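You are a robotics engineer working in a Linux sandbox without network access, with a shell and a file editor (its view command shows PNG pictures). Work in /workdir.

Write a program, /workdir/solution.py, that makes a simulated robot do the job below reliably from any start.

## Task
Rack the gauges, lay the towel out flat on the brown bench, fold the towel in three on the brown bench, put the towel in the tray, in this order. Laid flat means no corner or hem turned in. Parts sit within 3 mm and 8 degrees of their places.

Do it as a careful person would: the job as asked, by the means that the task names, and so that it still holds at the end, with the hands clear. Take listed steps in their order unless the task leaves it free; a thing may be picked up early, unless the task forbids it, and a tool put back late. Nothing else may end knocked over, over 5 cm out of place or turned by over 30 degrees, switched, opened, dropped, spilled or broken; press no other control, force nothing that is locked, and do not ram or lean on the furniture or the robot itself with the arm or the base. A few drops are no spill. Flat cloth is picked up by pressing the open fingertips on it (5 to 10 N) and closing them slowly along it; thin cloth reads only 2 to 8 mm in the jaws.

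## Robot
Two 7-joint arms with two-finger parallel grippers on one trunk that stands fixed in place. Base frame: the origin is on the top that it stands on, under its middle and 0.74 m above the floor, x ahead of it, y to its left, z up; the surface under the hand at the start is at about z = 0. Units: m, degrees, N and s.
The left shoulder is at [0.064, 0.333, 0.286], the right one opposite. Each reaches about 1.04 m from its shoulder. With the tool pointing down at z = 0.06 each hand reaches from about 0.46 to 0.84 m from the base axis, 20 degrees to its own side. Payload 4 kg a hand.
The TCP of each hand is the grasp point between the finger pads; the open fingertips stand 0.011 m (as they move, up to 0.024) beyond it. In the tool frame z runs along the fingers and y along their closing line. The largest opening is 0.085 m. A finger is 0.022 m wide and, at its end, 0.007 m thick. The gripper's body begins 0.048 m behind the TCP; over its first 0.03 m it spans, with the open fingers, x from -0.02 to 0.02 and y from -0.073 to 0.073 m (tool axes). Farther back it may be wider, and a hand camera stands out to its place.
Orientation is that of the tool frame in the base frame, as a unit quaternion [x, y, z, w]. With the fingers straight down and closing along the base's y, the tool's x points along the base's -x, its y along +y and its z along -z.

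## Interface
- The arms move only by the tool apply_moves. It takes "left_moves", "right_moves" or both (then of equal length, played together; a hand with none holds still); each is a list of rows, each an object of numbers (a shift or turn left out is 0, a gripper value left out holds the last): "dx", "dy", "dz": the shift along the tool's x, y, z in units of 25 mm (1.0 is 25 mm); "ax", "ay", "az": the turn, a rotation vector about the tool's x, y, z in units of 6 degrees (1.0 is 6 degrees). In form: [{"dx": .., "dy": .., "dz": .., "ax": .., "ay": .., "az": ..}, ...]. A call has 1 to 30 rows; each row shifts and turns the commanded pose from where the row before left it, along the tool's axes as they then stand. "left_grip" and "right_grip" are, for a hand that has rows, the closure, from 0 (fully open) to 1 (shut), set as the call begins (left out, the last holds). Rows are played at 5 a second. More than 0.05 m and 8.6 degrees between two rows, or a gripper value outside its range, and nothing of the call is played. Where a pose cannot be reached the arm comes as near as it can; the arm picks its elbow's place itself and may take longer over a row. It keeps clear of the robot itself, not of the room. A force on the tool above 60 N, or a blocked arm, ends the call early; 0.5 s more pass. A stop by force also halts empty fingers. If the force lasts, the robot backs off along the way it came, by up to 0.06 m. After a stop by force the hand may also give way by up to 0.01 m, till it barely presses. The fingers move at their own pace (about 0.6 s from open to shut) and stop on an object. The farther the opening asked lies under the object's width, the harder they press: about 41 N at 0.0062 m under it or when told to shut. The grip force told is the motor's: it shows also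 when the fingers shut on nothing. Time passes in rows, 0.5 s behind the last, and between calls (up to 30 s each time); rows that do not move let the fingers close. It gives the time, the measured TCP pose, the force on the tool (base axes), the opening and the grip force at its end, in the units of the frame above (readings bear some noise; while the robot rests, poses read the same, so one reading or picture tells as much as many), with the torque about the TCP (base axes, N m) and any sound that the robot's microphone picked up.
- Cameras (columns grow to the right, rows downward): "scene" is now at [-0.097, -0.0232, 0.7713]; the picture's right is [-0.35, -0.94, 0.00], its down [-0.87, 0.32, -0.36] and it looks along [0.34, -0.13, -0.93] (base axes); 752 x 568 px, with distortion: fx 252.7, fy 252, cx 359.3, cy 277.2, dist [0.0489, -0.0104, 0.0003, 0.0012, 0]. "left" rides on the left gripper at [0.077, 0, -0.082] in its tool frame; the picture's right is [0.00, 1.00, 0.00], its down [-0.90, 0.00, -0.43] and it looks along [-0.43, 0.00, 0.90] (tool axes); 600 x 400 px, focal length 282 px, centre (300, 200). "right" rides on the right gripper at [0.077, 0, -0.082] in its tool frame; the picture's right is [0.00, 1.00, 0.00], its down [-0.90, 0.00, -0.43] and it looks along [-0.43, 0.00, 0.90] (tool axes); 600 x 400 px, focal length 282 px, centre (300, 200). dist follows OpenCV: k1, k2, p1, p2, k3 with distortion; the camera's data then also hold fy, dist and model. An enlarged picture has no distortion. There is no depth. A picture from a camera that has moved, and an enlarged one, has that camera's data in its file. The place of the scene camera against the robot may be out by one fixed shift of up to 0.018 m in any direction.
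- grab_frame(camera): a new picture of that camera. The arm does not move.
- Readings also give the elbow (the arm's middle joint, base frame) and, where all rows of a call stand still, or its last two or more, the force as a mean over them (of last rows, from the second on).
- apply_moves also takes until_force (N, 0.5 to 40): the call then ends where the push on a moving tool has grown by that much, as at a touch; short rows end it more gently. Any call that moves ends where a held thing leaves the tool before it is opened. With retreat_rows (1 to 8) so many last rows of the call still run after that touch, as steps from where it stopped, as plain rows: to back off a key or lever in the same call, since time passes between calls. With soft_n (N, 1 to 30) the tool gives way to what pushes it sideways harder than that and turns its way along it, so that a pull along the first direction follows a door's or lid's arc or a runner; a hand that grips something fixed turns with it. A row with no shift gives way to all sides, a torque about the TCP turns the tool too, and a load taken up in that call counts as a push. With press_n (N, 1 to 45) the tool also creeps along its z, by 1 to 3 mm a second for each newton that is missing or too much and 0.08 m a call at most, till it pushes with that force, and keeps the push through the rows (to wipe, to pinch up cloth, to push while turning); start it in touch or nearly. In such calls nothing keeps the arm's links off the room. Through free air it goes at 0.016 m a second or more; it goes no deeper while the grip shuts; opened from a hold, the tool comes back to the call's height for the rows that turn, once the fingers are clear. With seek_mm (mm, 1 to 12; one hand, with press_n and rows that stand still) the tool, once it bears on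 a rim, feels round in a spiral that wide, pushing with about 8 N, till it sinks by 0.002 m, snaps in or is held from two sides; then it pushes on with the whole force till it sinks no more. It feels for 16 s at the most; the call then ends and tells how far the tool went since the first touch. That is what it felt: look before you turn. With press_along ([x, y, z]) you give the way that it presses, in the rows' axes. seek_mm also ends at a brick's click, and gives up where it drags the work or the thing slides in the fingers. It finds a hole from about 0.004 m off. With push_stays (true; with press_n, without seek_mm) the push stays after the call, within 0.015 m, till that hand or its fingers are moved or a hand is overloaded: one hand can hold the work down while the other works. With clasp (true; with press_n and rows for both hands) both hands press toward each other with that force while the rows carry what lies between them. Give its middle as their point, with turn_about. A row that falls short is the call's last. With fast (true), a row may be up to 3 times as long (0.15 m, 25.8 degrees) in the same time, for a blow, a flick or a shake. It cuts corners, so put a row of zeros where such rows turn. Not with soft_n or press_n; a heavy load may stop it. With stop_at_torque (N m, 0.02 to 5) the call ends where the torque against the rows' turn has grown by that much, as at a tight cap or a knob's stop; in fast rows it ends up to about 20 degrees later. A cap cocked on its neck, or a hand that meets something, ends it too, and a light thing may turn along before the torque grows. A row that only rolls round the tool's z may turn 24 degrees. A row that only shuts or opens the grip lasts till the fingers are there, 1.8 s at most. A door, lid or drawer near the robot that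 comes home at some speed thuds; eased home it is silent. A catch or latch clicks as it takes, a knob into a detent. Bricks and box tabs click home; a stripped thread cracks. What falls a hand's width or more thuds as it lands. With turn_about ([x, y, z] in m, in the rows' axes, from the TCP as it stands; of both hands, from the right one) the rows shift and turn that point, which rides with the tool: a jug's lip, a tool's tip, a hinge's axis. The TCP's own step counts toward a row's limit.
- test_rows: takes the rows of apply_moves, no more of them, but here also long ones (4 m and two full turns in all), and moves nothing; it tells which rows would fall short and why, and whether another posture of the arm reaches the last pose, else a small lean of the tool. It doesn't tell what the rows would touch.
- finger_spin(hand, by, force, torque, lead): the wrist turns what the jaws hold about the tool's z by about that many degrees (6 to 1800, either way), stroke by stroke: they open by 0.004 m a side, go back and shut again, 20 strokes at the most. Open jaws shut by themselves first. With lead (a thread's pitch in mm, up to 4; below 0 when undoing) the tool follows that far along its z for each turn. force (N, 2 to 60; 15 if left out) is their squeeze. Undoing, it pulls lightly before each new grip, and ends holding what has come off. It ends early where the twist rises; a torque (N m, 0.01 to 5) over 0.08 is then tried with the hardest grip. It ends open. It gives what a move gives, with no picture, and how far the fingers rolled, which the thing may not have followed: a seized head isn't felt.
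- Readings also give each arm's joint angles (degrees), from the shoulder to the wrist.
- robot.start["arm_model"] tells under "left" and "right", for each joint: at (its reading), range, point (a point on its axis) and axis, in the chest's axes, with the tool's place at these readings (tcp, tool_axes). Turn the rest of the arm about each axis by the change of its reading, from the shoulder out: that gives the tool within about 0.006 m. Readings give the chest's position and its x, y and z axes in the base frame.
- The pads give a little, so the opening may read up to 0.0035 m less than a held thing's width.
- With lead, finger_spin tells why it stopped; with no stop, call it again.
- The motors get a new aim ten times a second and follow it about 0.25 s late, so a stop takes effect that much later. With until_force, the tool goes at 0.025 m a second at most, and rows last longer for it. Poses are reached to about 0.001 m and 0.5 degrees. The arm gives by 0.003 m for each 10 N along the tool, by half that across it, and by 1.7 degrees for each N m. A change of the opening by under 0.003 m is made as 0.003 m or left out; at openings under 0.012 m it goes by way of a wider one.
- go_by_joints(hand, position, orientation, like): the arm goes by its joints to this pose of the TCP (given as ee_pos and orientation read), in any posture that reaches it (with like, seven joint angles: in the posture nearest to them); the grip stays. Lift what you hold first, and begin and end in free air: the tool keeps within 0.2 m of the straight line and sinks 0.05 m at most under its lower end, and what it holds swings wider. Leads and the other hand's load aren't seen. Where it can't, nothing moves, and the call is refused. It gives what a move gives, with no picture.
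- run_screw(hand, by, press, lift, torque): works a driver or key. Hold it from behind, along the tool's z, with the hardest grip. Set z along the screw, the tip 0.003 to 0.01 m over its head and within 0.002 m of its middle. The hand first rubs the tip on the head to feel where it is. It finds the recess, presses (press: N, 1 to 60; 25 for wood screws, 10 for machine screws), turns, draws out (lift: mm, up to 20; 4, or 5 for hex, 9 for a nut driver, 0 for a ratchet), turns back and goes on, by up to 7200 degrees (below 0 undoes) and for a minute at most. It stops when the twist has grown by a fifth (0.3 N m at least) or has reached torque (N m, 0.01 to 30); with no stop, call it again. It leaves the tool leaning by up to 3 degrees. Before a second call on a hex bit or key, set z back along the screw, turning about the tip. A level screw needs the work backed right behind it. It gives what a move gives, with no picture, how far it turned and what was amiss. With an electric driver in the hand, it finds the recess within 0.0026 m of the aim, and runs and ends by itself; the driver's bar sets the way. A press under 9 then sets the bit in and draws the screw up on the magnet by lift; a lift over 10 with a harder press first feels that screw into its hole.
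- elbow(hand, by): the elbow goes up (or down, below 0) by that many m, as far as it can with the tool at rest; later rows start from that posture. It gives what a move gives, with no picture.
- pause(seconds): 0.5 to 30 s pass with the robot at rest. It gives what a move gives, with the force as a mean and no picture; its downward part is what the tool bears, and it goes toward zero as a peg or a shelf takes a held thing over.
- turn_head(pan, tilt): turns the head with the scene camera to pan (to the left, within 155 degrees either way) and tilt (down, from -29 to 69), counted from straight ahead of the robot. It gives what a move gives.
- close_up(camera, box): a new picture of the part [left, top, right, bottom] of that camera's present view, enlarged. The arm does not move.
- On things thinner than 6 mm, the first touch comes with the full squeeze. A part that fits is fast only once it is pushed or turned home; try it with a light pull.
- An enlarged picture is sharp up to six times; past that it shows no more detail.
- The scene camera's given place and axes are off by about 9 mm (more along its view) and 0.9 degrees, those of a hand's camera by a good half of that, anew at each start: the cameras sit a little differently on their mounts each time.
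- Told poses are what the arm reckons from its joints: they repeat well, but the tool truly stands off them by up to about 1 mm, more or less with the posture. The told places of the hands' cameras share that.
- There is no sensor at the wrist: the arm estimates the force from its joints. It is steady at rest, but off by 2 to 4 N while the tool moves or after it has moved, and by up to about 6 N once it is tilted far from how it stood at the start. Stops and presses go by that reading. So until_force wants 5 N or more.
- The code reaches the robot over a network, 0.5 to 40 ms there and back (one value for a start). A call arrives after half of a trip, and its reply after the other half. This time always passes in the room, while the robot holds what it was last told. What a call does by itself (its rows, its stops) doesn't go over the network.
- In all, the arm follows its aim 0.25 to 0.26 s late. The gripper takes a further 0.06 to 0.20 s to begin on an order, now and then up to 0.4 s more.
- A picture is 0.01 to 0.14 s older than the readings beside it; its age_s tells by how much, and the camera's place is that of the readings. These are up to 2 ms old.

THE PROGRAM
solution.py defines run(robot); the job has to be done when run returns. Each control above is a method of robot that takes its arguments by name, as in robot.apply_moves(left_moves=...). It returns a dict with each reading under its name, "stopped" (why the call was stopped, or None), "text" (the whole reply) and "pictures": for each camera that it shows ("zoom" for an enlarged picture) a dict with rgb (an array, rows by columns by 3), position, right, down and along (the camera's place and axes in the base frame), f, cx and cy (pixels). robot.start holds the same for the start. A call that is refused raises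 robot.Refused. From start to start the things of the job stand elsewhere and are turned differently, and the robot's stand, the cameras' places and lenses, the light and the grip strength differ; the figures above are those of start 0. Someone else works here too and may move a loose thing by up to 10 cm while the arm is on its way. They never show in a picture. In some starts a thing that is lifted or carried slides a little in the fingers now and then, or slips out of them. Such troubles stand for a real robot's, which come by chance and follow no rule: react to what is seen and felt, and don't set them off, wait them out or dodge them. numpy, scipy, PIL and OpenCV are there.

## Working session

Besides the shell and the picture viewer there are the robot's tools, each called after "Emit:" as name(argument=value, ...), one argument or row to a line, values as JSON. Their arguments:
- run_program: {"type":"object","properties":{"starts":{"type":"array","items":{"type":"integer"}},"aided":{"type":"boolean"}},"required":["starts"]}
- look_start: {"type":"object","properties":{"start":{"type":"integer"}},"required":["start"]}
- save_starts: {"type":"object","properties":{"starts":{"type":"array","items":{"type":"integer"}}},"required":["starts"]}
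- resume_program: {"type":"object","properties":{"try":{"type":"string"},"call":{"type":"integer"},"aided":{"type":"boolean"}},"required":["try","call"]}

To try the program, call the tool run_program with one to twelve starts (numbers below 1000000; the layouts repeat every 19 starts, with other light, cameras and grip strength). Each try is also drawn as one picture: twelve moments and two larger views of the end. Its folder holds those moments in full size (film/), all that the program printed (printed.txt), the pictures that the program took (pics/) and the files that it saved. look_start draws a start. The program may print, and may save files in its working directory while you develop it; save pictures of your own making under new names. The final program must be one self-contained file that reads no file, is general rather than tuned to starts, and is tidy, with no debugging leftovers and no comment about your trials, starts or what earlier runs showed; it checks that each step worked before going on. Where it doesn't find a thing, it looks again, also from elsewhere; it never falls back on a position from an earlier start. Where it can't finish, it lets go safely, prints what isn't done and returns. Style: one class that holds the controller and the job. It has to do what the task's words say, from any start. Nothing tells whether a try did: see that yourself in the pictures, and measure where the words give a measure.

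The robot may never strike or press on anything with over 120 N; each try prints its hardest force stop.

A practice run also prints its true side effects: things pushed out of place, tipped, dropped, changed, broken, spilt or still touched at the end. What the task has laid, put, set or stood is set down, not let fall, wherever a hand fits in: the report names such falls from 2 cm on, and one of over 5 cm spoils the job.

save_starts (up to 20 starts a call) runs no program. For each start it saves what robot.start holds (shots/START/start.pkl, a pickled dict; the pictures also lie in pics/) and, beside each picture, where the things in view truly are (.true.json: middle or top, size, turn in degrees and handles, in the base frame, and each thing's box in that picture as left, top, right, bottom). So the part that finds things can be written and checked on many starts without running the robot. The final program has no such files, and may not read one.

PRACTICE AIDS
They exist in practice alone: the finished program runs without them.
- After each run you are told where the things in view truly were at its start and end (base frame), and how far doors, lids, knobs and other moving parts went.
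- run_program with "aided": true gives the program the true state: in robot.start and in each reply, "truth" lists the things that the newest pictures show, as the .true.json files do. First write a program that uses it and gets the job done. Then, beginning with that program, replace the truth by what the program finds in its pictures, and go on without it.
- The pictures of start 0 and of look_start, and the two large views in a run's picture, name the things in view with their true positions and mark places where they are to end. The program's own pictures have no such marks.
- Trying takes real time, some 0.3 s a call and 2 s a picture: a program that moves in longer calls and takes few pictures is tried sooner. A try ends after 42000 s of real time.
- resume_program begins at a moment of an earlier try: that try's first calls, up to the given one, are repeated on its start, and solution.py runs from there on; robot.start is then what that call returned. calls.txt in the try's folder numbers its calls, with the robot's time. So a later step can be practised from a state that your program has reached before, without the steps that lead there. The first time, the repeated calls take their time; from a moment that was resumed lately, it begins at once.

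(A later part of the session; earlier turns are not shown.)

```bash
cd /workdir && cat src/00_head.py src/10_geometry.py src/20_motion.py
```

```text
"""Rack the plug gauges, lay the towel flat, fold it in three and put it in the tray.

Lengths are in metres and angles in radians, in the base frame unless a name says otherwise.
A pose is a pair (position, rotation matrix) of a hand's TCP.
"""
from itertools import chain, combinations, permutations, product
from types import SimpleNamespace as Record

import cv2
import numpy as np
from scipy import ndimage
from scipy.spatial.transform import Rotation, Slerp

HANDS = ("left", "right")
OTHER = {"left": "right", "right": "left"}
DEG = np.pi / 180
UP = np.array([0.0, 0.0, 1.0])
HEADINGS = np.arange(0, 360, 7.5) * DEG

# The robot.
OPENING = 0.085
TIP = 0.024                 # the shut fingertips stand this far beyond the TCP
CAMERA_PLACE = np.array([0.077, 0.0, -0.0817])
CAMERA_AXES = np.array([[0.0, 1.0, 0.0], [-0.9028, 0.0, -0.4301], [-0.4301, 0.0, 0.9028]])
MOUNT_SPREAD = np.array([0.004, 0.004, 0.007, 0.006, 0.006, 0.006])
TRAVEL_HEIGHT, FLOOR = 0.14, -0.74
# The edges of an open finger pad that its camera sees: two ends (tool axes, y from the pad's face), and a weight.
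PAD_EDGES = (((-0.0111, 0, -0.023), (-0.0115, 0, 0.004), 14), ((-0.0077, 0, 0.0102), (0.0053, 0, 0.0104), 10),
             ((0.0103, 0.001, 0.0084), (0.0103, 0.006, 0.0084), 8), ((0.0107, 0.002, -0.0271), (0.0107, 0.006, -0.0271), 6),
             ((0.0107, 0.0014, -0.0246), (0.0103, 0.0014, 0.0064), 12),
             ((0.0107, 0.0066, -0.0246), (0.0103, 0.0066, 0.0064), 12))

# The things.
GAUGES = {"red": 0.016, "green": 0.020, "blue": 0.024, "white": 0.028, "orange": 0.032, "black": 0.039}
GAUGE_HEIGHT, PLUG_HEIGHT, HANDLE_RADIUS = 0.06, 0.0195, 0.007
RACK_SIZE, RACK_HEIGHT = np.array([0.294, 0.075]), 0.02
HOLES = {"red": -0.1183, "green": -0.0753, "blue": -0.0313, "white": 0.0137, "orange": 0.0607, "black": 0.1117}
HOLE_LINE, HOLE_RIM, HOLE_FLOOR = 0.0025, 0.0008, 0.006
TRAY_SIZE, TRAY_HEIGHT, RIM_GRIP = np.array([0.35, 0.22]), 0.035, 0.03
TOWEL_SIZE = np.array([0.44, 0.28])
SPANS = (TOWEL_SIZE[1], TOWEL_SIZE[0], np.hypot(*TOWEL_SIZE))
STRIPES = np.array([0.077, 0.097])      # how far from the two short hems the first white stripes begin

# Handling cloth.
PINCH, INSET = 0.044, 0.020     # the opening before a pinch, and how far inside the hems it is made
WIDE_PINCH, BITE = 0.062, 0.025  # the same for the three layers of the folded towel
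RUN_UPS = {0.08: 0, 0.035: 2}   # how far a hanging towel's end may be dragged as it is laid, and the cost of that
LEANS = np.array([(tilt, side) for tilt in (0, -15, 15, -30, 30, -45, 45) for side in (0, -17, 17, -34, 34)]) * DEG

# Ranges of hue (degrees), saturation and brightness (the bench's is 1) of the things' colours.
COLOURS = {"red": (-20, 12, 0.40, 2, 0.3, 9), "green": (85, 170, 0.20, 2, 0.3, 9), "blue": (195, 245, 0.25, 2, 0.2, 9),
           "white": (-99, 399, -1, 0.22, 1.1, 9), "orange": (14, 34, 0.55, 2, 0.7, 9), "black": (-99, 399, -1, 0.2, -1, 1.0),
           "steel": (-99, 399, -1, 0.18, 0.6, 9), "brown": (10, 31, 0.14, 0.62, 0.1, 1.7), "wood": (32, 48, 0.24, 0.57, 1.1, 9),
           "yellow": (38, 62, 0.50, 2, 0.1, 9), "pale": (36, 70, 0.17, 2, 0.1, 9)}

# The grid of the top views of the bench: its first cell, its shape and its cell size.
MAP = Record(origin=np.array([-0.55, -1.05]), shape=(800, 1050), cell=0.002)


class Job:
    """The controller of the two arms and the job that it does with them."""

    def __init__(self, robot):
        self.robot = robot
        self.state = dict(robot.start)
        self.random = np.random.default_rng(0)
        self.shoulder, self.aim, self.mount, self.focal = {}, {}, {}, {}
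        for hand in HANDS:
            model = robot.start["arm_model"][hand]
            points = np.array(model["point"]) + self.state["chest position"]
            self.shoulder[hand] = np.r_[points[0, :2], points[1, 2]]
            self.upper_arm = np.linalg.norm(points[3] - points[1])
            self.forearm = np.linalg.norm(points[5] - points[3])
            self.hand_length = np.linalg.norm(np.subtract(model["tcp"], model["point"][5]))
            self.aim[hand] = self.pose(hand)
        self.bench = self.room = self.rack = self.tray = None
        self.heap = np.zeros((0, 2))
        self.gauges = {}
        self.tries = dict.fromkeys(GAUGES, 0)
        self.held = None
        self.misses = []
        self.homes, self.layings, self.tray_home = [], {}, None
        self.rounds, self.draw = 12, 0.0
        self.last_holds = np.full((1, 2), np.inf)
        self.rest_swing = dict.fromkeys(HANDS, 0.0)
        self.free_air = [pose[0][:2] for hand in HANDS for pose in (self.aim[hand], self.rest_pose(hand))]

    # ------------------------------------------------------------------ geometry

    @staticmethod
    def unit(angle):
        return np.stack([np.cos(angle), np.sin(angle)], -1)

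    @staticmethod
    def bearing(vector):
        return np.arctan2(vector[..., 1], vector[..., 0])

    @staticmethod
    def wrap(angle):
        return (angle + np.pi) % (2 * np.pi) - np.pi

    @staticmethod
    def at(xy, z):
        xy = np.asarray(xy, float)[..., :2]
        shape = np.broadcast_shapes(xy.shape[:-1], np.shape(z))
        return np.concatenate([np.broadcast_to(xy, shape + (2,)), np.broadcast_to(z, shape)[..., None]], -1)

    @staticmethod
    def turn(axis, angle):
        """Rotation matrices about the x (0), y (1) or z (2) axis."""
        i, j = (axis + 1) % 3, (axis + 2) % 3
        matrix = np.zeros(np.shape(angle) + (3, 3))
        matrix[..., axis, axis] = 1
        matrix[..., i, i] = matrix[..., j, j] = np.cos(angle)
        matrix[..., j, i] = np.sin(angle)
        matrix[..., i, j] = -np.sin(angle)
        return matrix

    def attitude(self, heading, tilt=0.0):
        """Fingers down with the camera toward heading, then swung toward heading about the closing line."""
        return self.turn(2, heading) @ self.turn(1, -np.asarray(tilt)) @ np.diag([1.0, -1.0, -1.0])

    def corners(self, box):
        """The corners, anticlockwise, of a box given by its centre, angle and size."""
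        signs = np.array([[1, -1], [1, 1], [-1, 1], [-1, -1]])
        return box.centre + (signs * box.size / 2) @ self.turn(2, box.angle)[:2, :2].T

    def outside(self, box, points):
        """How far points lie outside a box, seen from above; negative inside it."""
        local = np.abs((points[..., :2] - box.centre) @ self.turn(2, box.angle)[:2, :2]) - box.size / 2
        return np.linalg.norm(np.maximum(local, 0), axis=-1) + np.minimum(local.max(-1), 0)

    @staticmethod
    def box_around(points):
        centre, size, angle = cv2.minAreaRect(np.float32(points))
        if size[0] < size[1]:
            size, angle = size[::-1], angle + 90
        return Record(centre=np.array(centre), size=np.array(size), angle=angle * DEG)

    # ------------------------------------------------------------------ model of the arms

    def posture(self, hand, position, rotation):
        """The elbow-up joint angles (swing, shoulder, elbow, forearm roll, wrist, tool roll) for poses."""
        wrist = position - self.hand_length * rotation[..., 2] - self.shoulder[hand]
        a, b = self.upper_arm, self.forearm
        elbow = np.arccos(np.clip(((wrist ** 2).sum(-1) - a * a - b * b) / (2 * a * b), -1, 1))
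        lift = (np.arctan2(np.hypot(wrist[..., 0], wrist[..., 1]), wrist[..., 2])
                - np.arctan2(b * np.sin(elbow), a + b * np.cos(elbow)))
        swing = self.bearing(wrist)
        frame = self.turn(2, swing) @ self.turn(1, lift + elbow)
        rest = np.swapaxes(frame, -1, -2) @ rotation * [-1, -1, 1]
        roll = self.bearing(rest[..., 2])
        bend = np.arccos(np.clip(rest[..., 2, 2], -1, 1))
        spin = np.arctan2(rest[..., 2, 1], -rest[..., 2, 0])
        return np.stack([swing, lift, elbow, roll, bend, spin], -1)

    def placed(self, hand, joints):
        """The pose and the elbow's place for such joint angles."""
        swing, lift, elbow, roll, bend, spin = np.moveaxis(joints, -1, 0)
        upper = self.turn(2, swing) @ self.turn(1, lift)
        fore = upper @ self.turn(1, elbow)
        rotation = fore @ self.turn(2, roll) @ self.turn(1, bend) @ self.turn(2, spin) * [-1, -1, 1]
        joint = self.shoulder[hand] + self.upper_arm * upper[..., 2]
        return joint + self.forearm * fore[..., 2] + self.hand_length * rotation[..., 2], rotation, joint

    def slack(self, hand, position, rotation):
        """The angle left to the nearest joint limit or singular posture; negative out of reach."""
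        swing, lift, elbow, roll, bend, spin = np.moveaxis(self.posture(hand, position, rotation), -1, 0) / DEG
        return DEG * np.min([150 - np.abs(swing), lift, 115 - lift, elbow - 14, 142 - elbow, 100 - np.abs(roll),
                             bend - 10, 113 - bend, 168 - np.abs(spin)], 0)

    def balls(self, hand, position, rotation, opening=0.05):
        """Balls (x, y, z, radius) that cover the moving arm, and those that cover its hand."""
        elbow = self.placed(hand, self.posture(hand, position, rotation))[2][..., None, :]
        wrist = (position - self.hand_length * rotation[..., 2])[..., None, :]
        share = np.linspace(0, 1, 7)[1:, None]
        arm = np.concatenate([self.shoulder[hand] + (elbow - self.shoulder[hand]) * share,
                              elbow + (wrist - elbow) * share], -2)
        half = opening / 2
        local = [[0, 0, z, 0.048] for z in (-0.25, -0.19, -0.135, -0.095)] + [[-0.04, 0, -0.09, 0.025]]
        for side in (-1, 1):
            local += [[0, side * (half + 0.002), 0.012, 0.011], [0, side * (half + 0.004), -0.006, 0.013],
                      [0, side * (half + 0.009), -0.028, 0.017], [0, side * (half / 2 + 0.03), -0.055, 0.022],
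                      [0.082, side * 0.025, -0.095, 0.026]]
        local = np.array(local)
        centres = position[..., None, :] + local[:, :3] @ np.swapaxes(rotation, -1, -2)
        return (np.concatenate([arm, np.full(arm.shape[:-1] + (1,), 0.052)], -1),
                np.concatenate([centres, np.broadcast_to(local[:, 3:], centres.shape[:-1] + (1,))], -1))

    def fixed_balls(self):
        """Balls that cover the trunk, the head's mast and the columns under the shoulders."""
        balls = [[0, 0, 0.02, 0.068], [0, 0, 0.07, 0.06], [0.05, 0, 0.11, 0.035]]
        balls += [[-0.09 * share, 0, 0.13 + 0.65 * share, 0.045] for share in np.linspace(0, 1, 12)]
        balls += [[*self.shoulder[hand][:2], z, 0.052] for hand in HANDS for z in (0.02, 0.07, 0.12, 0.17, 0.22)]
        return np.array(balls + [[*self.shoulder[hand], 0.065] for hand in HANDS])

    def feet(self):
        return self.fixed_balls()[self.fixed_balls()[:, 2] < 0.03]

    @staticmethod
    def gap(first, second):
        a, b = first[..., :3], second[..., :3]
        squares = (a * a).sum(-1)[..., :, None] + (b * b).sum(-1)[..., None, :] - 2 * a @ np.swapaxes(b, -1, -2)
        return (np.sqrt(np.abs(squares)) - first[..., :, None, 3] - second[..., None, :, 3]).min((-1, -2))

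    def clearance(self, hand, position, rotation, opening=0.05, other=None):
        """The gap between an arm and the rest of the robot, with the other hand at other or where it is."""
        arm, tool = self.balls(hand, position, rotation, opening)
        rest = np.concatenate(self.balls(OTHER[hand], *(other or self.aim[OTHER[hand]])), -2)
        moving = np.concatenate([arm[..., 2:, :], tool], -2)
        return np.min([self.gap(moving, self.fixed_balls()), self.gap(moving, rest),
                       self.gap(tool, arm[..., :4, :])], 0)

    def overhang(self, hand, position, rotation):
        """How far an arm stands out beyond the space that is known to be free of walls."""
        balls = np.concatenate(self.balls(hand, position, rotation), -2)
        return (self.outside(self.room, balls) + balls[..., 3]).max(-1)

    def strain(self, hand, position, rotation, opening, obstacles, other=None):
        """The cost of poses: it grows near joint limits, the robot, things and the bench's edge, and is over 50 in them."""
        tool = self.balls(hand, position, rotation, opening)[1]
        large = tool[..., tool.reshape(-1, *tool.shape[-2:])[0, :, 3] > 0.015, :]
        spots = tool[..., :3].reshape(-1, 3)
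        apart = np.maximum(spots.min(0) - obstacles[:, :3], obstacles[:, :3] - spots.max(0)).max(1)
        obstacles = obstacles[apart <= max(0.08, apart.min())]
        margins = np.array([self.slack(hand, position, rotation) / (8 * DEG),
                            self.clearance(hand, position, rotation, opening, other) / 0.018 - 0.6,
                            self.gap(tool, obstacles) / 0.012, (large[..., 2] - large[..., 3]).min(-1) / 0.008])
        return ((np.maximum(0, 1 - margins) ** 2).sum(0) + 50 * (margins.min(0) < 0)
                + 400 * np.maximum(0, self.overhang(hand, position, rotation)))

    # ------------------------------------------------------------------ moving

    def call(self, control, **arguments):
        reply = getattr(self.robot, control)(**arguments)
        self.state.update(reply)
        return reply

    def pose(self, hand):
        return np.array(self.state[hand + "_ee_pos"]), Rotation.from_quat(self.state[hand + "_orientation"]).as_matrix()

    def force(self, hand):
        return np.array(self.state[hand + "_contact_force"])

    def width(self, hand):
        return self.state[hand + "_width"]

    def rows(self, hand, path):
        rows, (position, rotation) = [], self.aim[hand]
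        for next_position, next_rotation in path:
            shift = rotation.T @ (next_position - position) / 0.025
            turn = Rotation.from_matrix(rotation.T @ next_rotation).as_rotvec(degrees=True) / 6
            rows.append(dict(zip(("dx", "dy", "dz", "ax", "ay", "az"), map(float, (*shift, *turn)))))
            position, rotation = next_position, next_rotation
        return rows

    def resample(self, paths, step, angle):
        """Equally long paths from the present aims through the same poses, in rows of at most step and angle."""
        paths = {hand: [self.aim[hand], *path] for hand, path in paths.items()}
        places = {hand: np.array([pose[0] for pose in path]) for hand, path in paths.items()}
        turns = {hand: Rotation.from_matrix([pose[1] for pose in path]) for hand, path in paths.items()}
        legs = {hand: (turns[hand][:-1].inv() * turns[hand][1:]).as_rotvec() for hand in paths}
        need = np.max([np.maximum(np.linalg.norm(np.diff(places[hand], axis=0), axis=1) / step,
                                  np.linalg.norm(legs[hand], axis=1) / angle) for hand in paths], 0)
        marks = np.r_[0, np.cumsum(need + 1e-6)]
        index = np.interp(np.linspace(0, marks[-1], int(np.ceil(marks[-1])) + 1)[1:], marks, np.arange(len(marks)))
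        leg = np.minimum(index.astype(int), len(need) - 1)
        share = (index - leg)[:, None]
        return {hand: list(zip(places[hand][leg] * (1 - share) + places[hand][leg + 1] * share,
                               (turns[hand][leg] * Rotation.from_rotvec(legs[hand][leg] * share)).as_matrix()))
                for hand in paths}

    def follow(self, paths, step=0.047, opening=None, **options):
        """Move hands through lists of poses together. Tells whether they got to the end."""
        pace = 2 if options.get("fast") else 1
        paths = self.resample(paths, step * pace, 8.3 * DEG * pace)
        for first in range(0, len(next(iter(paths.values()))), 30):
            part = {hand: path[first:first + 30] for hand, path in paths.items()}
            if not self.play(part, opening, **options):
                return False
        return True

    def play(self, paths, opening=None, **options):
        """One call of apply_moves, with one row for each pose; keeps track of the commanded poses."""
        for hand, path in paths.items():
            options[hand + "_moves"] = self.rows(hand, path)
            if opening is not None:
                options[hand + "_grip"] = float(np.clip(1 - opening / OPENING, 0, 1))
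        reply = self.call("apply_moves", **options)
        done = not reply["stopped"] and "out of reach" not in reply["text"]
        for hand, path in paths.items():
            position, rotation = self.pose(hand)
            on_course = np.linalg.norm(position - path[-1][0]) < 0.012
            yielding = "press_n" in options or "soft_n" in options
            self.aim[hand] = path[-1] if done and on_course and not yielding else (position, rotation)
        return done

    def hold(self, hands, rows=1, opening=None, **options):
        return self.play({hand: [self.aim[hand]] * rows for hand in hands}, opening, **options)

    def shift(self, hands, offset, **options):
        return self.follow({hand: [(self.aim[hand][0] + offset, self.aim[hand][1])] for hand in hands}, **options)

    def rest_pose(self, hand, swing=None):
        swing = self.rest_swing[hand] if swing is None else swing
        return self.at(self.shoulder[hand][:2] + 0.35 * self.unit(swing), 0.25), self.attitude(swing)

    def route(self, hand, start, end, other=None):
        """A way by the joints between two poses in free air: its stops, and how much nearer than wanted it gets to harm."""
        first, last = self.posture(hand, *start), self.posture(hand, *end)
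        way, share = np.array([first, last]), np.linspace(0, 1, 12)[:, None]
        for stops, spread in ((0, 0.0), (1, 0.15), (1, 0.4), (1, 0.2), (2, 0.3), (2, 0.15), (2, 0.08)):
            way = np.array([np.interp(np.linspace(0, 1, stops + 2), np.linspace(0, 1, len(way)), angles) for angles in way.T]).T
            trials = np.tile(way, (120 if stops else 1, 1, 1))
            trials[1:, 1:-1] += spread * self.random.standard_normal(trials[1:, 1:-1].shape)
            legs = np.diff(trials, axis=1)
            joints = trials[:, :-1, None] + legs[:, :, None] * (share if stops else np.linspace(0, 1, 24)[:, None])
            positions, rotations, _ = self.placed(hand, joints.reshape(len(trials), -1, 6))
            margins = np.array([0.6 * (self.clearance(hand, positions, rotations, other=other) - 0.02),
                                0.01 - self.overhang(hand, positions, rotations),
                                positions[..., 2] - min(start[0][2], end[0][2], 0.2) + 0.01,
                                0.1 * self.slack(hand, positions, rotations)])
            wanted = np.minimum(0, margins[..., [0, -1]].min(-1)) - 0.002
            lack = np.maximum(0, wanted - margins.min(-1)).max(0)
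            best = (lack + 0.001 * np.linalg.norm(legs, axis=-1).sum(1)).argmin()
            way = trials[best]
            if lack[best] == 0:
                break
        return [self.placed(hand, via)[:2] for via in way[1:-1]] + [end], lack[best]

    def travel(self, goals, opening=None):
        """Take hands through free air to their goals, one after the other. Tells whether they got there."""
        goals = dict(goals)
        while goals:
            routes = {hand: self.route(hand, self.aim[hand], goal) for hand, goal in goals.items()}
            hand = max(routes, key=lambda hand: min(0.03, self.clearance(hand, *goals[hand])) - routes[hand][1])
            if routes[hand][1] > 0.015 or not all(self.jump(hand, stop) for stop in routes[hand][0]):
                return False
            if opening is not None and abs(self.width(hand) - opening) > 0.004:
                self.hold([hand], opening=opening)
            del goals[hand]
        return True

    def rise(self, hands, height=TRAVEL_HEIGHT, **options):
        """Lift hands straight up to at least this height."""
        paths = {hand: [(self.at(self.aim[hand][0], height), self.aim[hand][1])]
                 for hand in hands if self.aim[hand][0][2] < height - 0.005}
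        return not paths or self.follow(paths, **options)

    def rest(self, hands, opening=None):
        """Take hands out of the way."""
        self.rise(hands)
        return self.travel({hand: self.rest_pose(hand) for hand in hands}, opening)

    def reach(self, goals, opening=None):
        """Take hands to their goals in free air, and a hand without one out of the way. Tells whether they got there."""
        self.rise(HANDS)
        goals = {**{hand: self.rest_pose(hand) for hand in HANDS}, **goals}
        return self.travel(goals, opening) or self.rest(HANDS) and self.travel(goals, opening)

    def jump(self, hand, goal):
        """Go by the joints to a pose in free air, into the elbow-up posture."""
        if np.linalg.norm(self.aim[hand][0] - goal[0]) + np.abs(self.aim[hand][1] - goal[1]).max() < 1e-4:
            return True
        swing, lift, elbow, roll, bend, spin = self.posture(hand, *goal) / DEG
        side = 1 if hand == "left" else -1
        like = [float(angle) for angle in (-side * swing, lift, 0, elbow, side * roll, bend, side * spin)]
        try:
            self.call("go_by_joints", hand=hand, position=goal[0].tolist(), like=like,
                      orientation=Rotation.from_matrix(goal[1]).as_quat().tolist())
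        except self.robot.Refused:
            return False
        arrived = np.linalg.norm(self.pose(hand)[0] - goal[0]) < 0.005
        self.aim[hand] = goal if arrived else self.pose(hand)
        return arrived
```

```bash
cd /workdir && cat src/30_camera.py src/40_find.py
```

```text
    # ------------------------------------------------------------------ cameras

    def picture(self, camera, box=None):
        """A new picture with its camera's data, corrected for the mount of a hand's camera."""
        if box is None:
            raw = self.call("grab_frame", camera=camera)["pictures"][camera]
        else:
            raw = self.call("close_up", camera=camera, box=[int(edge) for edge in box])["pictures"]["zoom"]
        return self.develop(camera, raw)

    def develop(self, camera, raw):
        rgb, axes = raw["rgb"], np.array([raw["right"], raw["down"], raw["along"]])
        lens = np.array([[raw["f"], 0, raw["cx"] - 0.5], [0, raw.get("fy", raw["f"]), raw["cy"] - 0.5], [0, 0, 1]])
        if "dist" in raw:
            rgb = cv2.undistort(rgb, lens, np.array(raw["dist"], float))
        mount = self.mount.get(camera, np.zeros(6))
        position = raw["position"] + mount[:3] @ axes
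        matrix = lens @ Rotation.from_rotvec(mount[3:]).as_matrix().T @ axes
        view = Record(camera=camera, rgb=rgb, position=position, matrix=matrix, focal=raw["f"],
                      log=np.log(rgb.astype(np.float32) + 12), colours={}, blurred={})
        view.free = self.free_of_robot(view)
        view.hsv = cv2.cvtColor(cv2.GaussianBlur(rgb.astype(np.float32) / 255, (0, 0), 0.7), cv2.COLOR_RGB2HSV)
        hue, saturation, value = np.moveaxis(view.hsv, -1, 0)
        hue[hue > 300] -= 360
        brown = (np.abs(hue - 22) < 9) & (np.abs(saturation - 0.38) < 0.2) & (view.free > 0)
        value /= np.percentile(value[brown], 65) if brown.mean() > 0.03 else 0.45
        return view

    @staticmethod
    def colour(view, name):
        """How surely each pixel has this colour, from 0 to 1."""
        if name not in view.colours:
            low, high = np.float32(COLOURS[name]).reshape(3, 2).T
            inside = np.minimum(view.hsv - low, high - view.hsv) / np.float32([4, 0.1, 0.25])
            view.colours[name] = np.clip(inside + 0.5, 0, 1).prod(-1) * view.free
        return view.colours[name]

    @staticmethod
    def pixels(view, points):
        rays = ((points - view.position).reshape(-1, 3) @ view.matrix.T).reshape(np.shape(points))
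        return rays[..., :2] / np.maximum(rays[..., 2:], 1e-3)

    @staticmethod
    def ground(view, pixels, z):
        rays = np.concatenate([pixels, np.ones_like(pixels[..., :1])], -1) @ np.linalg.inv(view.matrix).T
        return view.position + rays * (z - view.position[2]) / rays[..., 2:]

    def free_of_robot(self, view):
        """The pixels that look downward and that the robot doesn't cover."""
        rows, columns = np.indices(view.rgb.shape[:2])
        rays = np.dstack([columns, rows, np.ones_like(rows)]) @ np.linalg.inv(view.matrix).T
        free = np.uint8(rays[..., 2] < -0.3 * np.linalg.norm(rays, axis=-1))
        balls = [self.fixed_balls()]
        for hand in HANDS:
            position, rotation = self.pose(hand)
            arm, tool = self.balls(hand, position, rotation, self.width(hand))
            balls.append(arm[:8])
            if hand != view.camera:
                balls += [arm[8:], tool]
                continue
            half, tip = self.width(hand) / 2, 0.013 + 0.013 * np.sqrt(max(0, 1 - (self.width(hand) / OPENING) ** 2))
            for side, (outer, front) in product((-1, 1), ((0.010, tip), (0.018, tip - 0.02), (0.05, tip - 0.045))):
                block = np.array(list(product((-0.012, 0.015), side * (half + np.array([-0.001, outer])),
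                                              (front, -0.05))))
                cv2.fillConvexPoly(free, cv2.convexHull(np.int32(self.pixels(view, position + block @ rotation.T))), 0)
        for ball in np.concatenate(balls):
            if (ball[:3] - view.position) @ view.matrix[2] > 1.5 * ball[3]:
                shell = ball[:3] + 1.08 * ball[3] * self.shell()
                cv2.fillConvexPoly(free, cv2.convexHull(np.int32(self.pixels(view, shell).clip(-3e4, 3e4))), 0)
        return free

    def shell(self):
        """Points spread evenly over a unit sphere."""
        z = np.linspace(-1, 1, 60)
        return self.at(np.sqrt(1 - z * z)[:, None] * self.unit(2.4 * np.arange(60)), z)

    def close_look(self, hand, points, margin=1.3):
        """An enlarged picture of the part of the hand's view that shows these points."""
        position, rotation = self.pose(hand)
        local = ((np.reshape(points, (-1, 3)) - position) @ rotation - CAMERA_PLACE) @ CAMERA_AXES.T
        local -= self.mount[hand][:3]
        pixels = local[:, :2] / np.maximum(local[:, 2:], 0.02) * self.focal[hand] + [300, 200]
        half = np.clip((np.ptp(pixels, axis=0) / [600, 400]).max() * margin, 0.2, 1) * np.array([300, 200])
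        centre = np.clip((pixels.min(0) + pixels.max(0)) / 2, half, [600, 400] - half)
        return self.picture(hand, None if half[0] > 270 else [*(centre - half), *(centre + half)])

    @staticmethod
    def top_view(view, image, z, grid=MAP):
        """An image of a view, redrawn on the level plane at z; rows run along x and columns along y."""
        plane = np.array([[0, grid.cell, grid.origin[0]], [grid.cell, 0, grid.origin[1]], [0, 0, z]])
        plane[:, 2] -= view.position
        return cv2.warpPerspective(image, view.matrix @ plane, grid.shape[::-1], flags=cv2.INTER_LINEAR | cv2.WARP_INVERSE_MAP)

    @staticmethod
    def grid_around(centre, reach, cell=MAP.cell):
        return Record(origin=centre[:2] - reach, shape=(int(2 * reach / cell) + 1,) * 2, cell=cell)

    @staticmethod
    def cells(mask, grid=MAP):
        return grid.origin + np.argwhere(mask) * grid.cell

    @staticmethod
    def strokes(line, count):
        """A straight line between two points, as count short strokes."""
        points = np.linspace(*np.array(line, float), count + 1)
        return np.stack([points[:-1], points[1:]], -2)

    @staticmethod
    def contrast(view, strokes, reach, masked=True):
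        """How strong an edge a view has along rows of strokes, comparing what lies reach to either side; in pixels."""
        reach = max(1.0, round(2 * reach) / 2)
        if reach not in view.blurred:
            view.blurred[reach] = cv2.GaussianBlur(view.log, (0, 0), 0.6 * reach)
        strokes = np.float32(strokes)
        middle, along = (strokes[..., 0, :] + strokes[..., 1, :]) / 2, strokes[..., 1, :] - strokes[..., 0, :]
        along *= reach / (np.hypot(along[..., :1], along[..., 1:]) + 1e-6)

        def change(step):
            first, second = (cv2.remap(view.blurred[reach], side, None, cv2.INTER_LINEAR, borderMode=cv2.BORDER_REPLICATE)
                             for side in (middle + step, middle - step))
            return np.sqrt(np.einsum("...i,...i", first - second, first - second))

        strength = np.maximum(0, change(along[..., ::-1] * np.float32([1, -1])) - 1.5 * change(along))
        strength /= strength + 0.2
        if masked:
            strength = np.where(cv2.remap(view.free, middle, None, cv2.INTER_NEAREST) > 0, strength, 0.15)
        return strength.mean(-1)

    def edge_score(self, view, strokes, reach, masked=True):
        """The same for strokes and a reach in space."""
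        distance = np.median(np.linalg.norm(strokes[::20, ::5, 0] - view.position, axis=-1))
        return self.contrast(view, self.pixels(view, strokes), reach * view.focal / distance, masked)

    def search(self, score, start, spread, coarse, count=150):
        """The parameters that score best, by a random search that narrows as the edges are taken sharper."""
        mean, spread = np.array(start, float), np.array(spread, float)
        cover = np.diag(spread ** 2)
        for index, share in enumerate(np.linspace(1, 0, 3 + len(spread)).tolist() + [0, 0]):
            trials = self.random.multivariate_normal(mean, cover, count * (1 if index else 5))
            scores = score(trials, coarse * share ** 1.5) - 0.0004 * (((trials - start) / spread) ** 2).sum(1)
            best = trials[np.argsort(-scores)[:count // 12]]
            mean, cover = best.mean(0), 1.6 * np.cov(best.T) + 2e-5 * np.diag(spread ** 2)
        return mean, scores.max()

    def fit_outline(self, views, outline, start, spread, coarse):
        """Fit an outline, a function from trial parameters to strokes in space, to the views' edges."""
        def score(trials, reach):
            strokes = outline(trials)
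            return np.mean([self.edge_score(view, strokes, reach) for view in views], 0)

        return self.search(score, start, spread, coarse, 50 * len(spread))

    def calibrate(self, hand):
        """Find how a hand's camera truly sits on its mount from where it sees the open finger pads."""
        view = self.picture(hand)
        self.focal[hand] = view.focal
        edges = []
        for side in (-1, 1):
            def point(x, y, z):
                return [x, side * (self.width(hand) / 2 + y), z]
            edges += [self.strokes([point(*a), point(*b)], count) for a, b, count in PAD_EDGES]
        edges = (np.concatenate(edges) - CAMERA_PLACE) @ CAMERA_AXES.T

        def score(trials, reach):
            local = edges - trials[:, None, None, :3]
            local -= np.cross(trials[:, None, None, 3:], local)
            return self.contrast(view, local[..., :2] / local[..., 2:] * view.focal + [299.5, 199.5], reach, False)

        self.mount[hand], _ = self.search(score, np.zeros(6), MOUNT_SPREAD, 5, 500)

    def viewpoint(self, hand, target, height):
        """A pose from which the hand's camera, about so high up, has the target well clear of the fingers."""
        offset = target[:2] - self.shoulder[hand][:2]
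        swing = self.bearing(offset)
        distance = np.linalg.norm(offset)
        radii = np.arange(0.25, 0.75, 0.02)
        tilts = np.arctan2(distance - radii, height) + 14 * DEG
        rotations = self.attitude(np.full(len(radii), swing), tilts)
        positions = self.at(self.shoulder[hand][:2] + radii[:, None] * self.unit(swing), height) - rotations @ CAMERA_PLACE
        cost = (np.abs(radii - distance) + 5 * np.maximum(0, 7 * DEG - self.slack(hand, positions, rotations))
                + 20 * np.maximum(0, 0.03 - self.clearance(hand, positions, rotations, OPENING))
                + 20 * np.maximum(0, self.overhang(hand, positions, rotations)))
        return positions[cost.argmin()], rotations[cost.argmin()]


    # ------------------------------------------------------------------ finding things

    def mosaic(self, views, colour, z, grid=MAP):
        """The share of the views that show this colour at each cell of a level plane."""
        total = sum(self.top_view(view, np.dstack([self.colour(view, colour), np.float32(view.free)]), z, grid)
                    for view in views)
        return total[..., 0] / (total[..., 1] + 0.05)

    @staticmethod
    def patches(mask, least=1):
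        """The connected parts of a mask with so many cells at least, the largest first."""
        _, labels, stats, _ = cv2.connectedComponentsWithStats(np.uint8(mask))
        areas = stats[1:, cv2.CC_STAT_AREA]
        return [labels == index + 1 for index in np.argsort(-areas)[:8] if areas[index] >= least]

    @staticmethod
    def morph(mask, operation, radius):
        disc = cv2.getStructuringElement(cv2.MORPH_ELLIPSE, (2 * radius + 1,) * 2)
        return cv2.morphologyEx(np.uint8(mask), operation, disc) > 0

    def ring(self, centre, radius, first=0.0, last=1.0, count=24):
        """Strokes along a level circle, from one share of a turn to another."""
        points = centre + self.at(radius * self.unit(2 * np.pi * np.linspace(first, last, count + 1)), 0.0)
        return np.stack([points[:-1], points[1:]], -2)

    def rectangle(self, size, z, inset=0.0, count=16):
        """Strokes along the sides of a level rectangle around the origin, short of its corners by inset."""
        x, y = size / 2
        sides = [[[side * x, inset - y, z], [side * x, y - inset, z]] for side in (-1, 1)]
        sides += [[[inset - x, side * y, z], [x - inset, side * y, z]] for side in (-1, 1)]
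        return np.concatenate([self.strokes(side, count) for side in sides])

    def laid(self, strokes, trials):
        """Strokes of a thing that lies level, for trial values of its x, y and angle."""
        points = strokes.reshape(-1, 3) @ np.swapaxes(self.turn(2, trials[:, 2]), -1, -2) + self.at(trials, 0.0)[:, None]
        return points.reshape(-1, *strokes.shape)

    def find_bench(self, view):
        """The bench's outline from a picture that shows it as a whole."""
        brown = self.morph(self.mosaic([view], "brown", 0.0) > 0.5, cv2.MORPH_OPEN, 12)
        parts = [part for part in self.patches(brown, 1500) if np.linalg.norm(self.cells(part), axis=1).min() < 0.55]
        return self.fit_bench([view], self.box_around(self.cells(np.any(parts, 0))), 0.02) if parts else None

    def fit_bench(self, views, box, spread):
        """Move each edge of the bench's outline to where the views show the brown top ending."""
        sides = self.rectangle(np.array([2.0, 2.0]), 0.0, count=40)

        def outline(trials):
            low, high = (-box.size / 2 + trials[:, :2])[:, None, None], (box.size / 2 + trials[:, 2:4])[:, None, None]
            local = self.at(low + (high - low) * (sides[..., :2] + 1) / 2, 0.0)
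            return local @ np.swapaxes(self.turn(2, box.angle + trials[:, 4:]), -1, -2) + self.at(box.centre, 0.0)

        views = [Record(**{**vars(view), "log": 0.3 * np.dstack([self.colour(view, "brown"), view.log]), "blurred": {}})
                 for view in views]
        fit, _ = self.fit_outline(views, outline, np.zeros(5), [spread] * 4 + [0.015], 0.015)
        return self.box_around(outline(fit[None]).reshape(-1, 3)[:, :2])

    def find_level(self, views, colour, size, z, strokes):
        """The box of a coloured thing of known size and outline, which may be turned end for end."""
        share = self.mosaic(views, colour, z)
        mask = self.morph(self.morph(share > 0.4, cv2.MORPH_OPEN, 1), cv2.MORPH_CLOSE, 4)
        fits = []
        for part in self.patches(mask & self.on_bench(), 0.2 * size.prod() / MAP.cell ** 2)[:3]:
            box = self.box_around(self.cells(part))
            near = self.best_views(views, self.at(self.cells(part)[::50], z))
            spread = [0.004 + np.abs(box.size - size).max() / 3] * 2 + [0.04]
            for angle in (box.angle, box.angle + np.pi):
                fits.append(self.fit_outline(near, lambda trials: self.laid(strokes, trials), [*box.centre, angle],
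                                             spread, 0.005))
        if fits:
            fit, score = max(fits, key=lambda fit: fit[1])
            return Record(centre=fit[:2], angle=fit[2], size=size, score=score)

    def on_bench(self, grid=MAP):
        corners = (self.corners(self.bench) - grid.origin)[:, ::-1] / grid.cell
        return cv2.fillConvexPoly(np.zeros(grid.shape, np.uint8), np.int32(corners), 1) > 0

    def free_space(self, points, for_tray=False):
        """How far points lie from the bench's edge and from the rack, the tray and the robot's feet.

        The tray itself may jut out a little over an edge without a wall."""
        gaps = [self.outside(box, points) for box in (self.rack, None if for_tray else self.tray) if box]
        gaps += [0.06 * for_tray - self.outside(self.bench, points), 0.01 - self.outside(self.room, points)]
        return np.min(gaps + [np.linalg.norm(points[..., :2] - foot[:2], axis=-1) - foot[3] for foot in self.feet()], 0)

    def rack_outline(self):
        holes = [self.ring([HOLES[name], HOLE_LINE, RACK_HEIGHT], size / 2 + HOLE_RIM) for name, size in GAUGES.items()]
        return np.concatenate([self.rectangle(RACK_SIZE, RACK_HEIGHT), *holes])

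    def tray_outline(self):
        return self.rectangle(TRAY_SIZE, TRAY_HEIGHT, 0.015, 24)

    def sample(self, view, image, points):
        pixels = np.float32(self.pixels(view, points))
        return cv2.remap(image, np.atleast_3d(pixels).reshape(len(pixels), -1, 2), None, cv2.INTER_LINEAR).reshape(pixels.shape[:-1])

    def best_views(self, views, points, count=3):
        """Up to count of the views that show the most of these points."""
        shares = np.array([self.sample(view, view.free, points).mean() for view in views])
        return [views[index] for index in np.argsort(-shares)[:count] if shares[index] >= 0.5 * shares.max()]

    def gauge_outline(self, name, base, axis, view, held=False):
        """Strokes along the edges that a view shows of gauges with their plugs' ends at base."""
        across = np.cross(axis, view.position - base)
        across /= np.linalg.norm(across, axis=-1, keepdims=True)
        frame = np.stack(np.broadcast_arrays(across, np.cross(across, axis), axis), -2)
        radius, hidden = GAUGES[name] / 2, 0.02 if held else -0.12
        local = [self.ring(GAUGE_HEIGHT * UP, HANDLE_RADIUS - 0.0009, 0, 0.5, 8),
                 self.ring((GAUGE_HEIGHT - 0.0008) * UP, HANDLE_RADIUS, 0.5, 1, 12),
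                 self.ring(PLUG_HEIGHT * UP, radius - 0.0003, hidden, 0.5 - hidden, 20),
                 self.ring(0.0005 * UP, radius - 0.0003, 0, 0.5, 10)]
        sides = [(radius, 0.001, PLUG_HEIGHT, 3)] + [(HANDLE_RADIUS, PLUG_HEIGHT + 0.003, GAUGE_HEIGHT, 8)] * (not held)
        local += [self.strokes([[side * x, 0, low], [side * x, 0, high]], count)
                  for x, low, high, count in sides for side in (-1, 1)]
        local = np.concatenate(local)
        return (base[:, None] + local.reshape(-1, 3) @ frame).reshape(-1, *local.shape)

    def colour_match(self, views, name, base, axis):
        """How well the views show the colours of this gauge's handle and of its steel plug, for trial poses."""
        handle = base[:, None] + np.linspace(0.032, GAUGE_HEIGHT, 6)[:, None] * axis[..., None, :]
        match, steel, seen = np.zeros((3, len(base)))
        for view in views:
            across = np.cross(axis, view.position - base)
            across *= (0.35 * GAUGES[name] / np.linalg.norm(across, axis=-1, keepdims=True))
            plug = ((base + (0.01 + 0.01 * axis[..., 2:]) * axis)[:, None]
                    + np.array([[-1], [1]]) * (across * np.maximum(axis[..., 2:], 0.3))[:, None])
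            match += self.sample(view, self.colour(view, name), handle).mean(1)
            steel += self.sample(view, self.colour(view, "steel"), plug).mean(1)
            seen += self.sample(view, view.free, handle).mean(1)
        doubt = 0.0 if name in ("red", "green") else 0.4
        return np.minimum(1, 1.8 * match / (seen + 0.2)) * (1 - doubt + doubt * np.minimum(1, 2.5 * steel / (seen + 0.2)))

    def gauge_score(self, views, name, base, axis, reach):
        """The colours' match in all views, times the edges' strength in the view that shows them best."""
        edges = [self.edge_score(view, self.gauge_outline(name, base, axis, view), reach) for view in views]
        return np.max(edges, 0) * self.colour_match(views, name, base, axis)

    def fit_gauge(self, views, name, guess, spread):
        """Refine a gauge's pose: the place of one that stands; also the height and the axis of one that doesn't."""
        def posed(trials):
            if guess.axis[2] == 1:
                return self.at(trials, guess.base[2]), UP
            axis = self.at(np.cos(trials[:, 4:]) * self.unit(trials[:, 3]), np.sin(trials[:, 4]))
            return trials[:, :3] - 0.035 * axis, axis

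        def score(trials, reach):
            base, axis = posed(trials)
            match = self.gauge_score(views, name, base, axis, reach)
            if guess.axis[2] == 1 or self.outside(self.rack, guess.base) < 0.03 or self.in_heap(guess):
                return match
            handle_end = base[:, 2] + GAUGE_HEIGHT * axis[:, 2]
            return match - 15 * (np.abs(base[:, 2] + PLUG_HEIGHT * axis[:, 2] - GAUGES[name] / 2)
                                 + np.maximum(0, HANDLE_RADIUS - handle_end) + np.maximum(0, handle_end - base[:, 2]))

        start, spreads = guess.base[:2], [spread] * 2
        if guess.axis[2] < 1:
            start = [*(guess.base + 0.035 * guess.axis), self.bearing(guess.axis), np.arcsin(guess.axis[2])]
            spreads = [spread] * 3 + [0.12, 0.12]
        views = self.best_views(views, guess.base + np.array([[0.01], [0.035], [GAUGE_HEIGHT]]) * guess.axis, 4)
        fit, quality = self.search(score, start, spreads, 0.6 * spread, 40 * len(spreads))
        base, axis = posed(fit[None])
        return Record(base=base[0], axis=axis.reshape(3), score=quality)

    def missed(self, name, places):
        """How often this gauge has been tried for in vain at these places."""
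        tried = np.array([place for other, place in self.misses if other == name]).reshape(-1, 2)
        return (np.linalg.norm(places[..., None, :2] - tried, axis=-1) < 0.025).sum(-1)

    def likely_cells(self, views, name, heights, grid, count):
        """The places where the views agree best on a small patch of a gauge's colour at these heights."""
        share = np.mean([self.mosaic(views, name, z, grid) for z in heights], 0)
        votes = (cv2.GaussianBlur(share, (0, 0), 1.2) - cv2.GaussianBlur(share, (0, 0), 7)) * self.on_bench(grid)
        places = self.cells(votes > 0.03, grid)[np.argsort(-votes[votes > 0.03])]
        for other in self.racked() - {name}:
            places = places[np.linalg.norm(places - self.hole(other)[:2], axis=1) > 0.02]
        places = places[(np.linalg.norm(places, axis=1) > 0.09) & (self.missed(name, places) < 3)]
        if self.tray and name == "blue":
            places = places[np.abs(self.outside(self.tray, places)) > 0.012]
        return places[:count]

    def best_guesses(self, views, name, base, axis):
        """Fits from the two best of many trial poses that lie apart."""
        scores = self.gauge_score(views, name, base, axis, 0.002) if len(base) else np.zeros(0)
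        for _ in range(2):
            if scores.max(initial=0) > 0.05:
                best = scores.argmax()
                yield self.fit_gauge(views, name, Record(base=base[best], axis=axis[best]), 0.003)
                scores[np.linalg.norm(base - base[best], axis=1) < 0.02] = 0

    def find_gauge(self, views, name, grid=MAP):
        """A gauge that stands or lies, as a record with the end of its plug (base) and its axis, or None."""
        places = self.likely_cells(views, name, (0.042, 0.057), grid, 3000)
        in_hole = np.linalg.norm(places - self.hole(name)[:2], axis=1) < 0.01
        base = self.at(places, np.where(in_hole, HOLE_FLOOR, RACK_HEIGHT * (self.outside(self.rack, places) < 0)))
        found = list(self.best_guesses(views, name, base, np.broadcast_to(UP, base.shape)))
        if max([0] + [gauge.score for gauge in found]) < 0.35:
            radius = GAUGES[name] / 2
            for level, pitch in product((0.0, RACK_HEIGHT - 0.005), (0.0, np.arctan2(HANDLE_RADIUS - radius, 0.04))):
                height = level + radius * np.cos(pitch) + 0.022 * np.sin(pitch)
                middle = self.at(self.likely_cells(views, name, (height,), grid, 400)[::2], height)
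                axis = np.tile(self.at(np.cos(pitch) * self.unit(HEADINGS[::2]), np.sin(pitch)), (len(middle), 1))
                base = np.repeat(middle, len(HEADINGS[::2]), 0) - 0.042 * axis
                found += self.best_guesses(views, name, base, axis)
        best = max(found, key=lambda gauge: gauge.score + 0.1 * gauge.axis[2], default=None)
        return best if best and best.score > 0.14 else None

    def sees_floor(self, views, edge, outward):
        """Whether two views agree on how the floor's pattern changes along an edge of the bench, beyond it."""
        grid, masks, patterns = self.grid_around(edge + 0.6 * outward, 1.2, 0.008), [], []
        floor = self.at(self.cells(np.ones(grid.shape), grid), FLOOR).reshape(*grid.shape, 3)
        for view in views:
            passing = floor + (view.position - floor) * FLOOR / (FLOOR - view.position[2])
            beyond = ((passing[..., :2] - edge) @ outward > 0.02) & (self.top_view(view, view.free, FLOOR, grid) > 0)
            grey = self.top_view(view, view.log.mean(-1), FLOOR, grid)
            slopes = np.gradient(cv2.GaussianBlur(grey, (0, 0), 2) - cv2.GaussianBlur(grey, (0, 0), 6))
            masks.append(self.morph(beyond, cv2.MORPH_ERODE, 8))
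            patterns.append(np.tanh(300 * (slopes[0] * outward[1] - slopes[1] * outward[0])))
        both = masks[0] & masks[1]
        likeness = both.sum() > 3000 and max(np.corrcoef(patterns[0][both], np.roll(patterns[1], shift, (0, 1))[both])[0, 1]
                                             for shift in product(range(-6, 7), repeat=2))
        self.note("floor", outward, both.sum(), likeness)
        return likeness > 0.42

    def set_bench(self, bench):
        """Take this outline for the bench. A wall may stand at each edge, unless there is known to be free air beyond it."""
        self.bench, axes = bench, self.turn(2, bench.angle)[:2, :2]
        reach = np.tile(bench.size / 2, (2, 1))
        for side, axis in product((0, 1), (0, 1)):
            outward = (2 * side - 1) * axes[:, axis]
            middle = bench.centre + reach[side, axis] * outward
            reach[side, axis] += max(0.2 if ((np.array(self.free_air) - middle) @ outward).max() > 0.06 else -0.01,
                                     ((self.feet()[:, :2] - middle) @ outward).max() + 0.08)
        self.room = Record(centre=bench.centre + axes @ (reach[1] - reach[0]) / 2, angle=bench.angle, size=reach.sum(0))
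        for hand in HANDS:
            swings = np.sign(self.shoulder[hand][1]) * np.array([35, 24, 12]) * DEG
            self.rest_swing[hand] = next((swing for swing in swings
                                          if self.overhang(hand, *self.rest_pose(hand, swing)) < -0.05), 0.0)

    def look_round(self, hand, swing, height):
        """A picture of the bench from above, with the arm swung to this angle or as far as there is room."""
        for share in (1, 0.7, 0.45):
            goal = self.viewpoint(hand, self.shoulder[hand][:2] + 0.32 * self.unit(share * swing * DEG), height)
            fits = swing == 0 or self.overhang(hand, *goal) < -0.02
            if fits and self.clearance(hand, *goal, OPENING) > 0.01 and self.travel({hand: goal}, OPENING):
                return [self.picture(hand)]
        return []

    def get_ready(self):
        """Bring the hands round, check their cameras and find the bench."""
        for hand in HANDS * 2:
            if hand not in self.mount and self.jump(hand, self.rest_pose(hand)):
                self.calibrate(hand)
        self.require(len(self.mount) == 2, "a hand can't be brought over the bench")
        views, bench = [], None
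        for heading, tilt in ((0, 0), (100, 0), (0, 35)):
            for hand in HANDS:
                self.jump(hand, (self.aim[hand][0], self.attitude(np.sign(self.shoulder[hand][1]) * heading * DEG, tilt * DEG)))
                views.append(self.picture(hand))
        for pan in (0, -40, 40):
            if not bench:
                self.call("turn_head", pan=pan, tilt=69)
                bench = self.find_bench(self.picture("scene"))
        self.require(bench, "the bench isn't in sight")
        bench = self.fit_bench(views, bench, 0.025)
        outward = self.unit(self.wrap(4 * bench.angle) / 4)
        edge = outward * (self.corners(bench) @ outward).max()
        if self.sees_floor(views[-2:], edge, outward):
            self.free_air.append(edge + 0.2 * outward)
        self.set_bench(bench)

    def survey(self):
        """Find the rack, the tray and the loose gauges, looking from more places while something is missing."""
        views = []
        for swings, height in (((50, -50, 0), 0.42), ((75, 25, -25, -75), 0.36)):
            for hand in HANDS:
                self.rest([OTHER[hand]])
                views += [view for swing in swings for view in self.look_round(hand, swing, height)]
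            self.require(views, "the arms can't get to where they see the bench")
            self.set_bench(self.fit_bench(views, self.bench, 0.02))
            self.rack = self.rack or self.find_level(views, "wood", RACK_SIZE, RACK_HEIGHT, self.rack_outline())
            self.tray = self.find_level(views, "blue", TRAY_SIZE, TRAY_HEIGHT, self.tray_outline()) or self.tray
            yellow = self.morph(self.mosaic(views, "yellow", 0.035) > 0.5, cv2.MORPH_OPEN, 2)
            self.heap = self.cells(yellow & (np.indices(MAP.shape) % 5 == 0).all(0))
            if not self.rack:
                continue
            found = {name: self.find_gauge(views, name) for name in GAUGES if name not in self.racked()}
            self.gauges = {name: gauge for name, gauge in {**self.gauges, **found}.items() if gauge}
            if self.tray and all(gauge and gauge.score > 0.3 for gauge in found.values()):
                break
        self.require(self.rack, "the rack isn't in sight")
```

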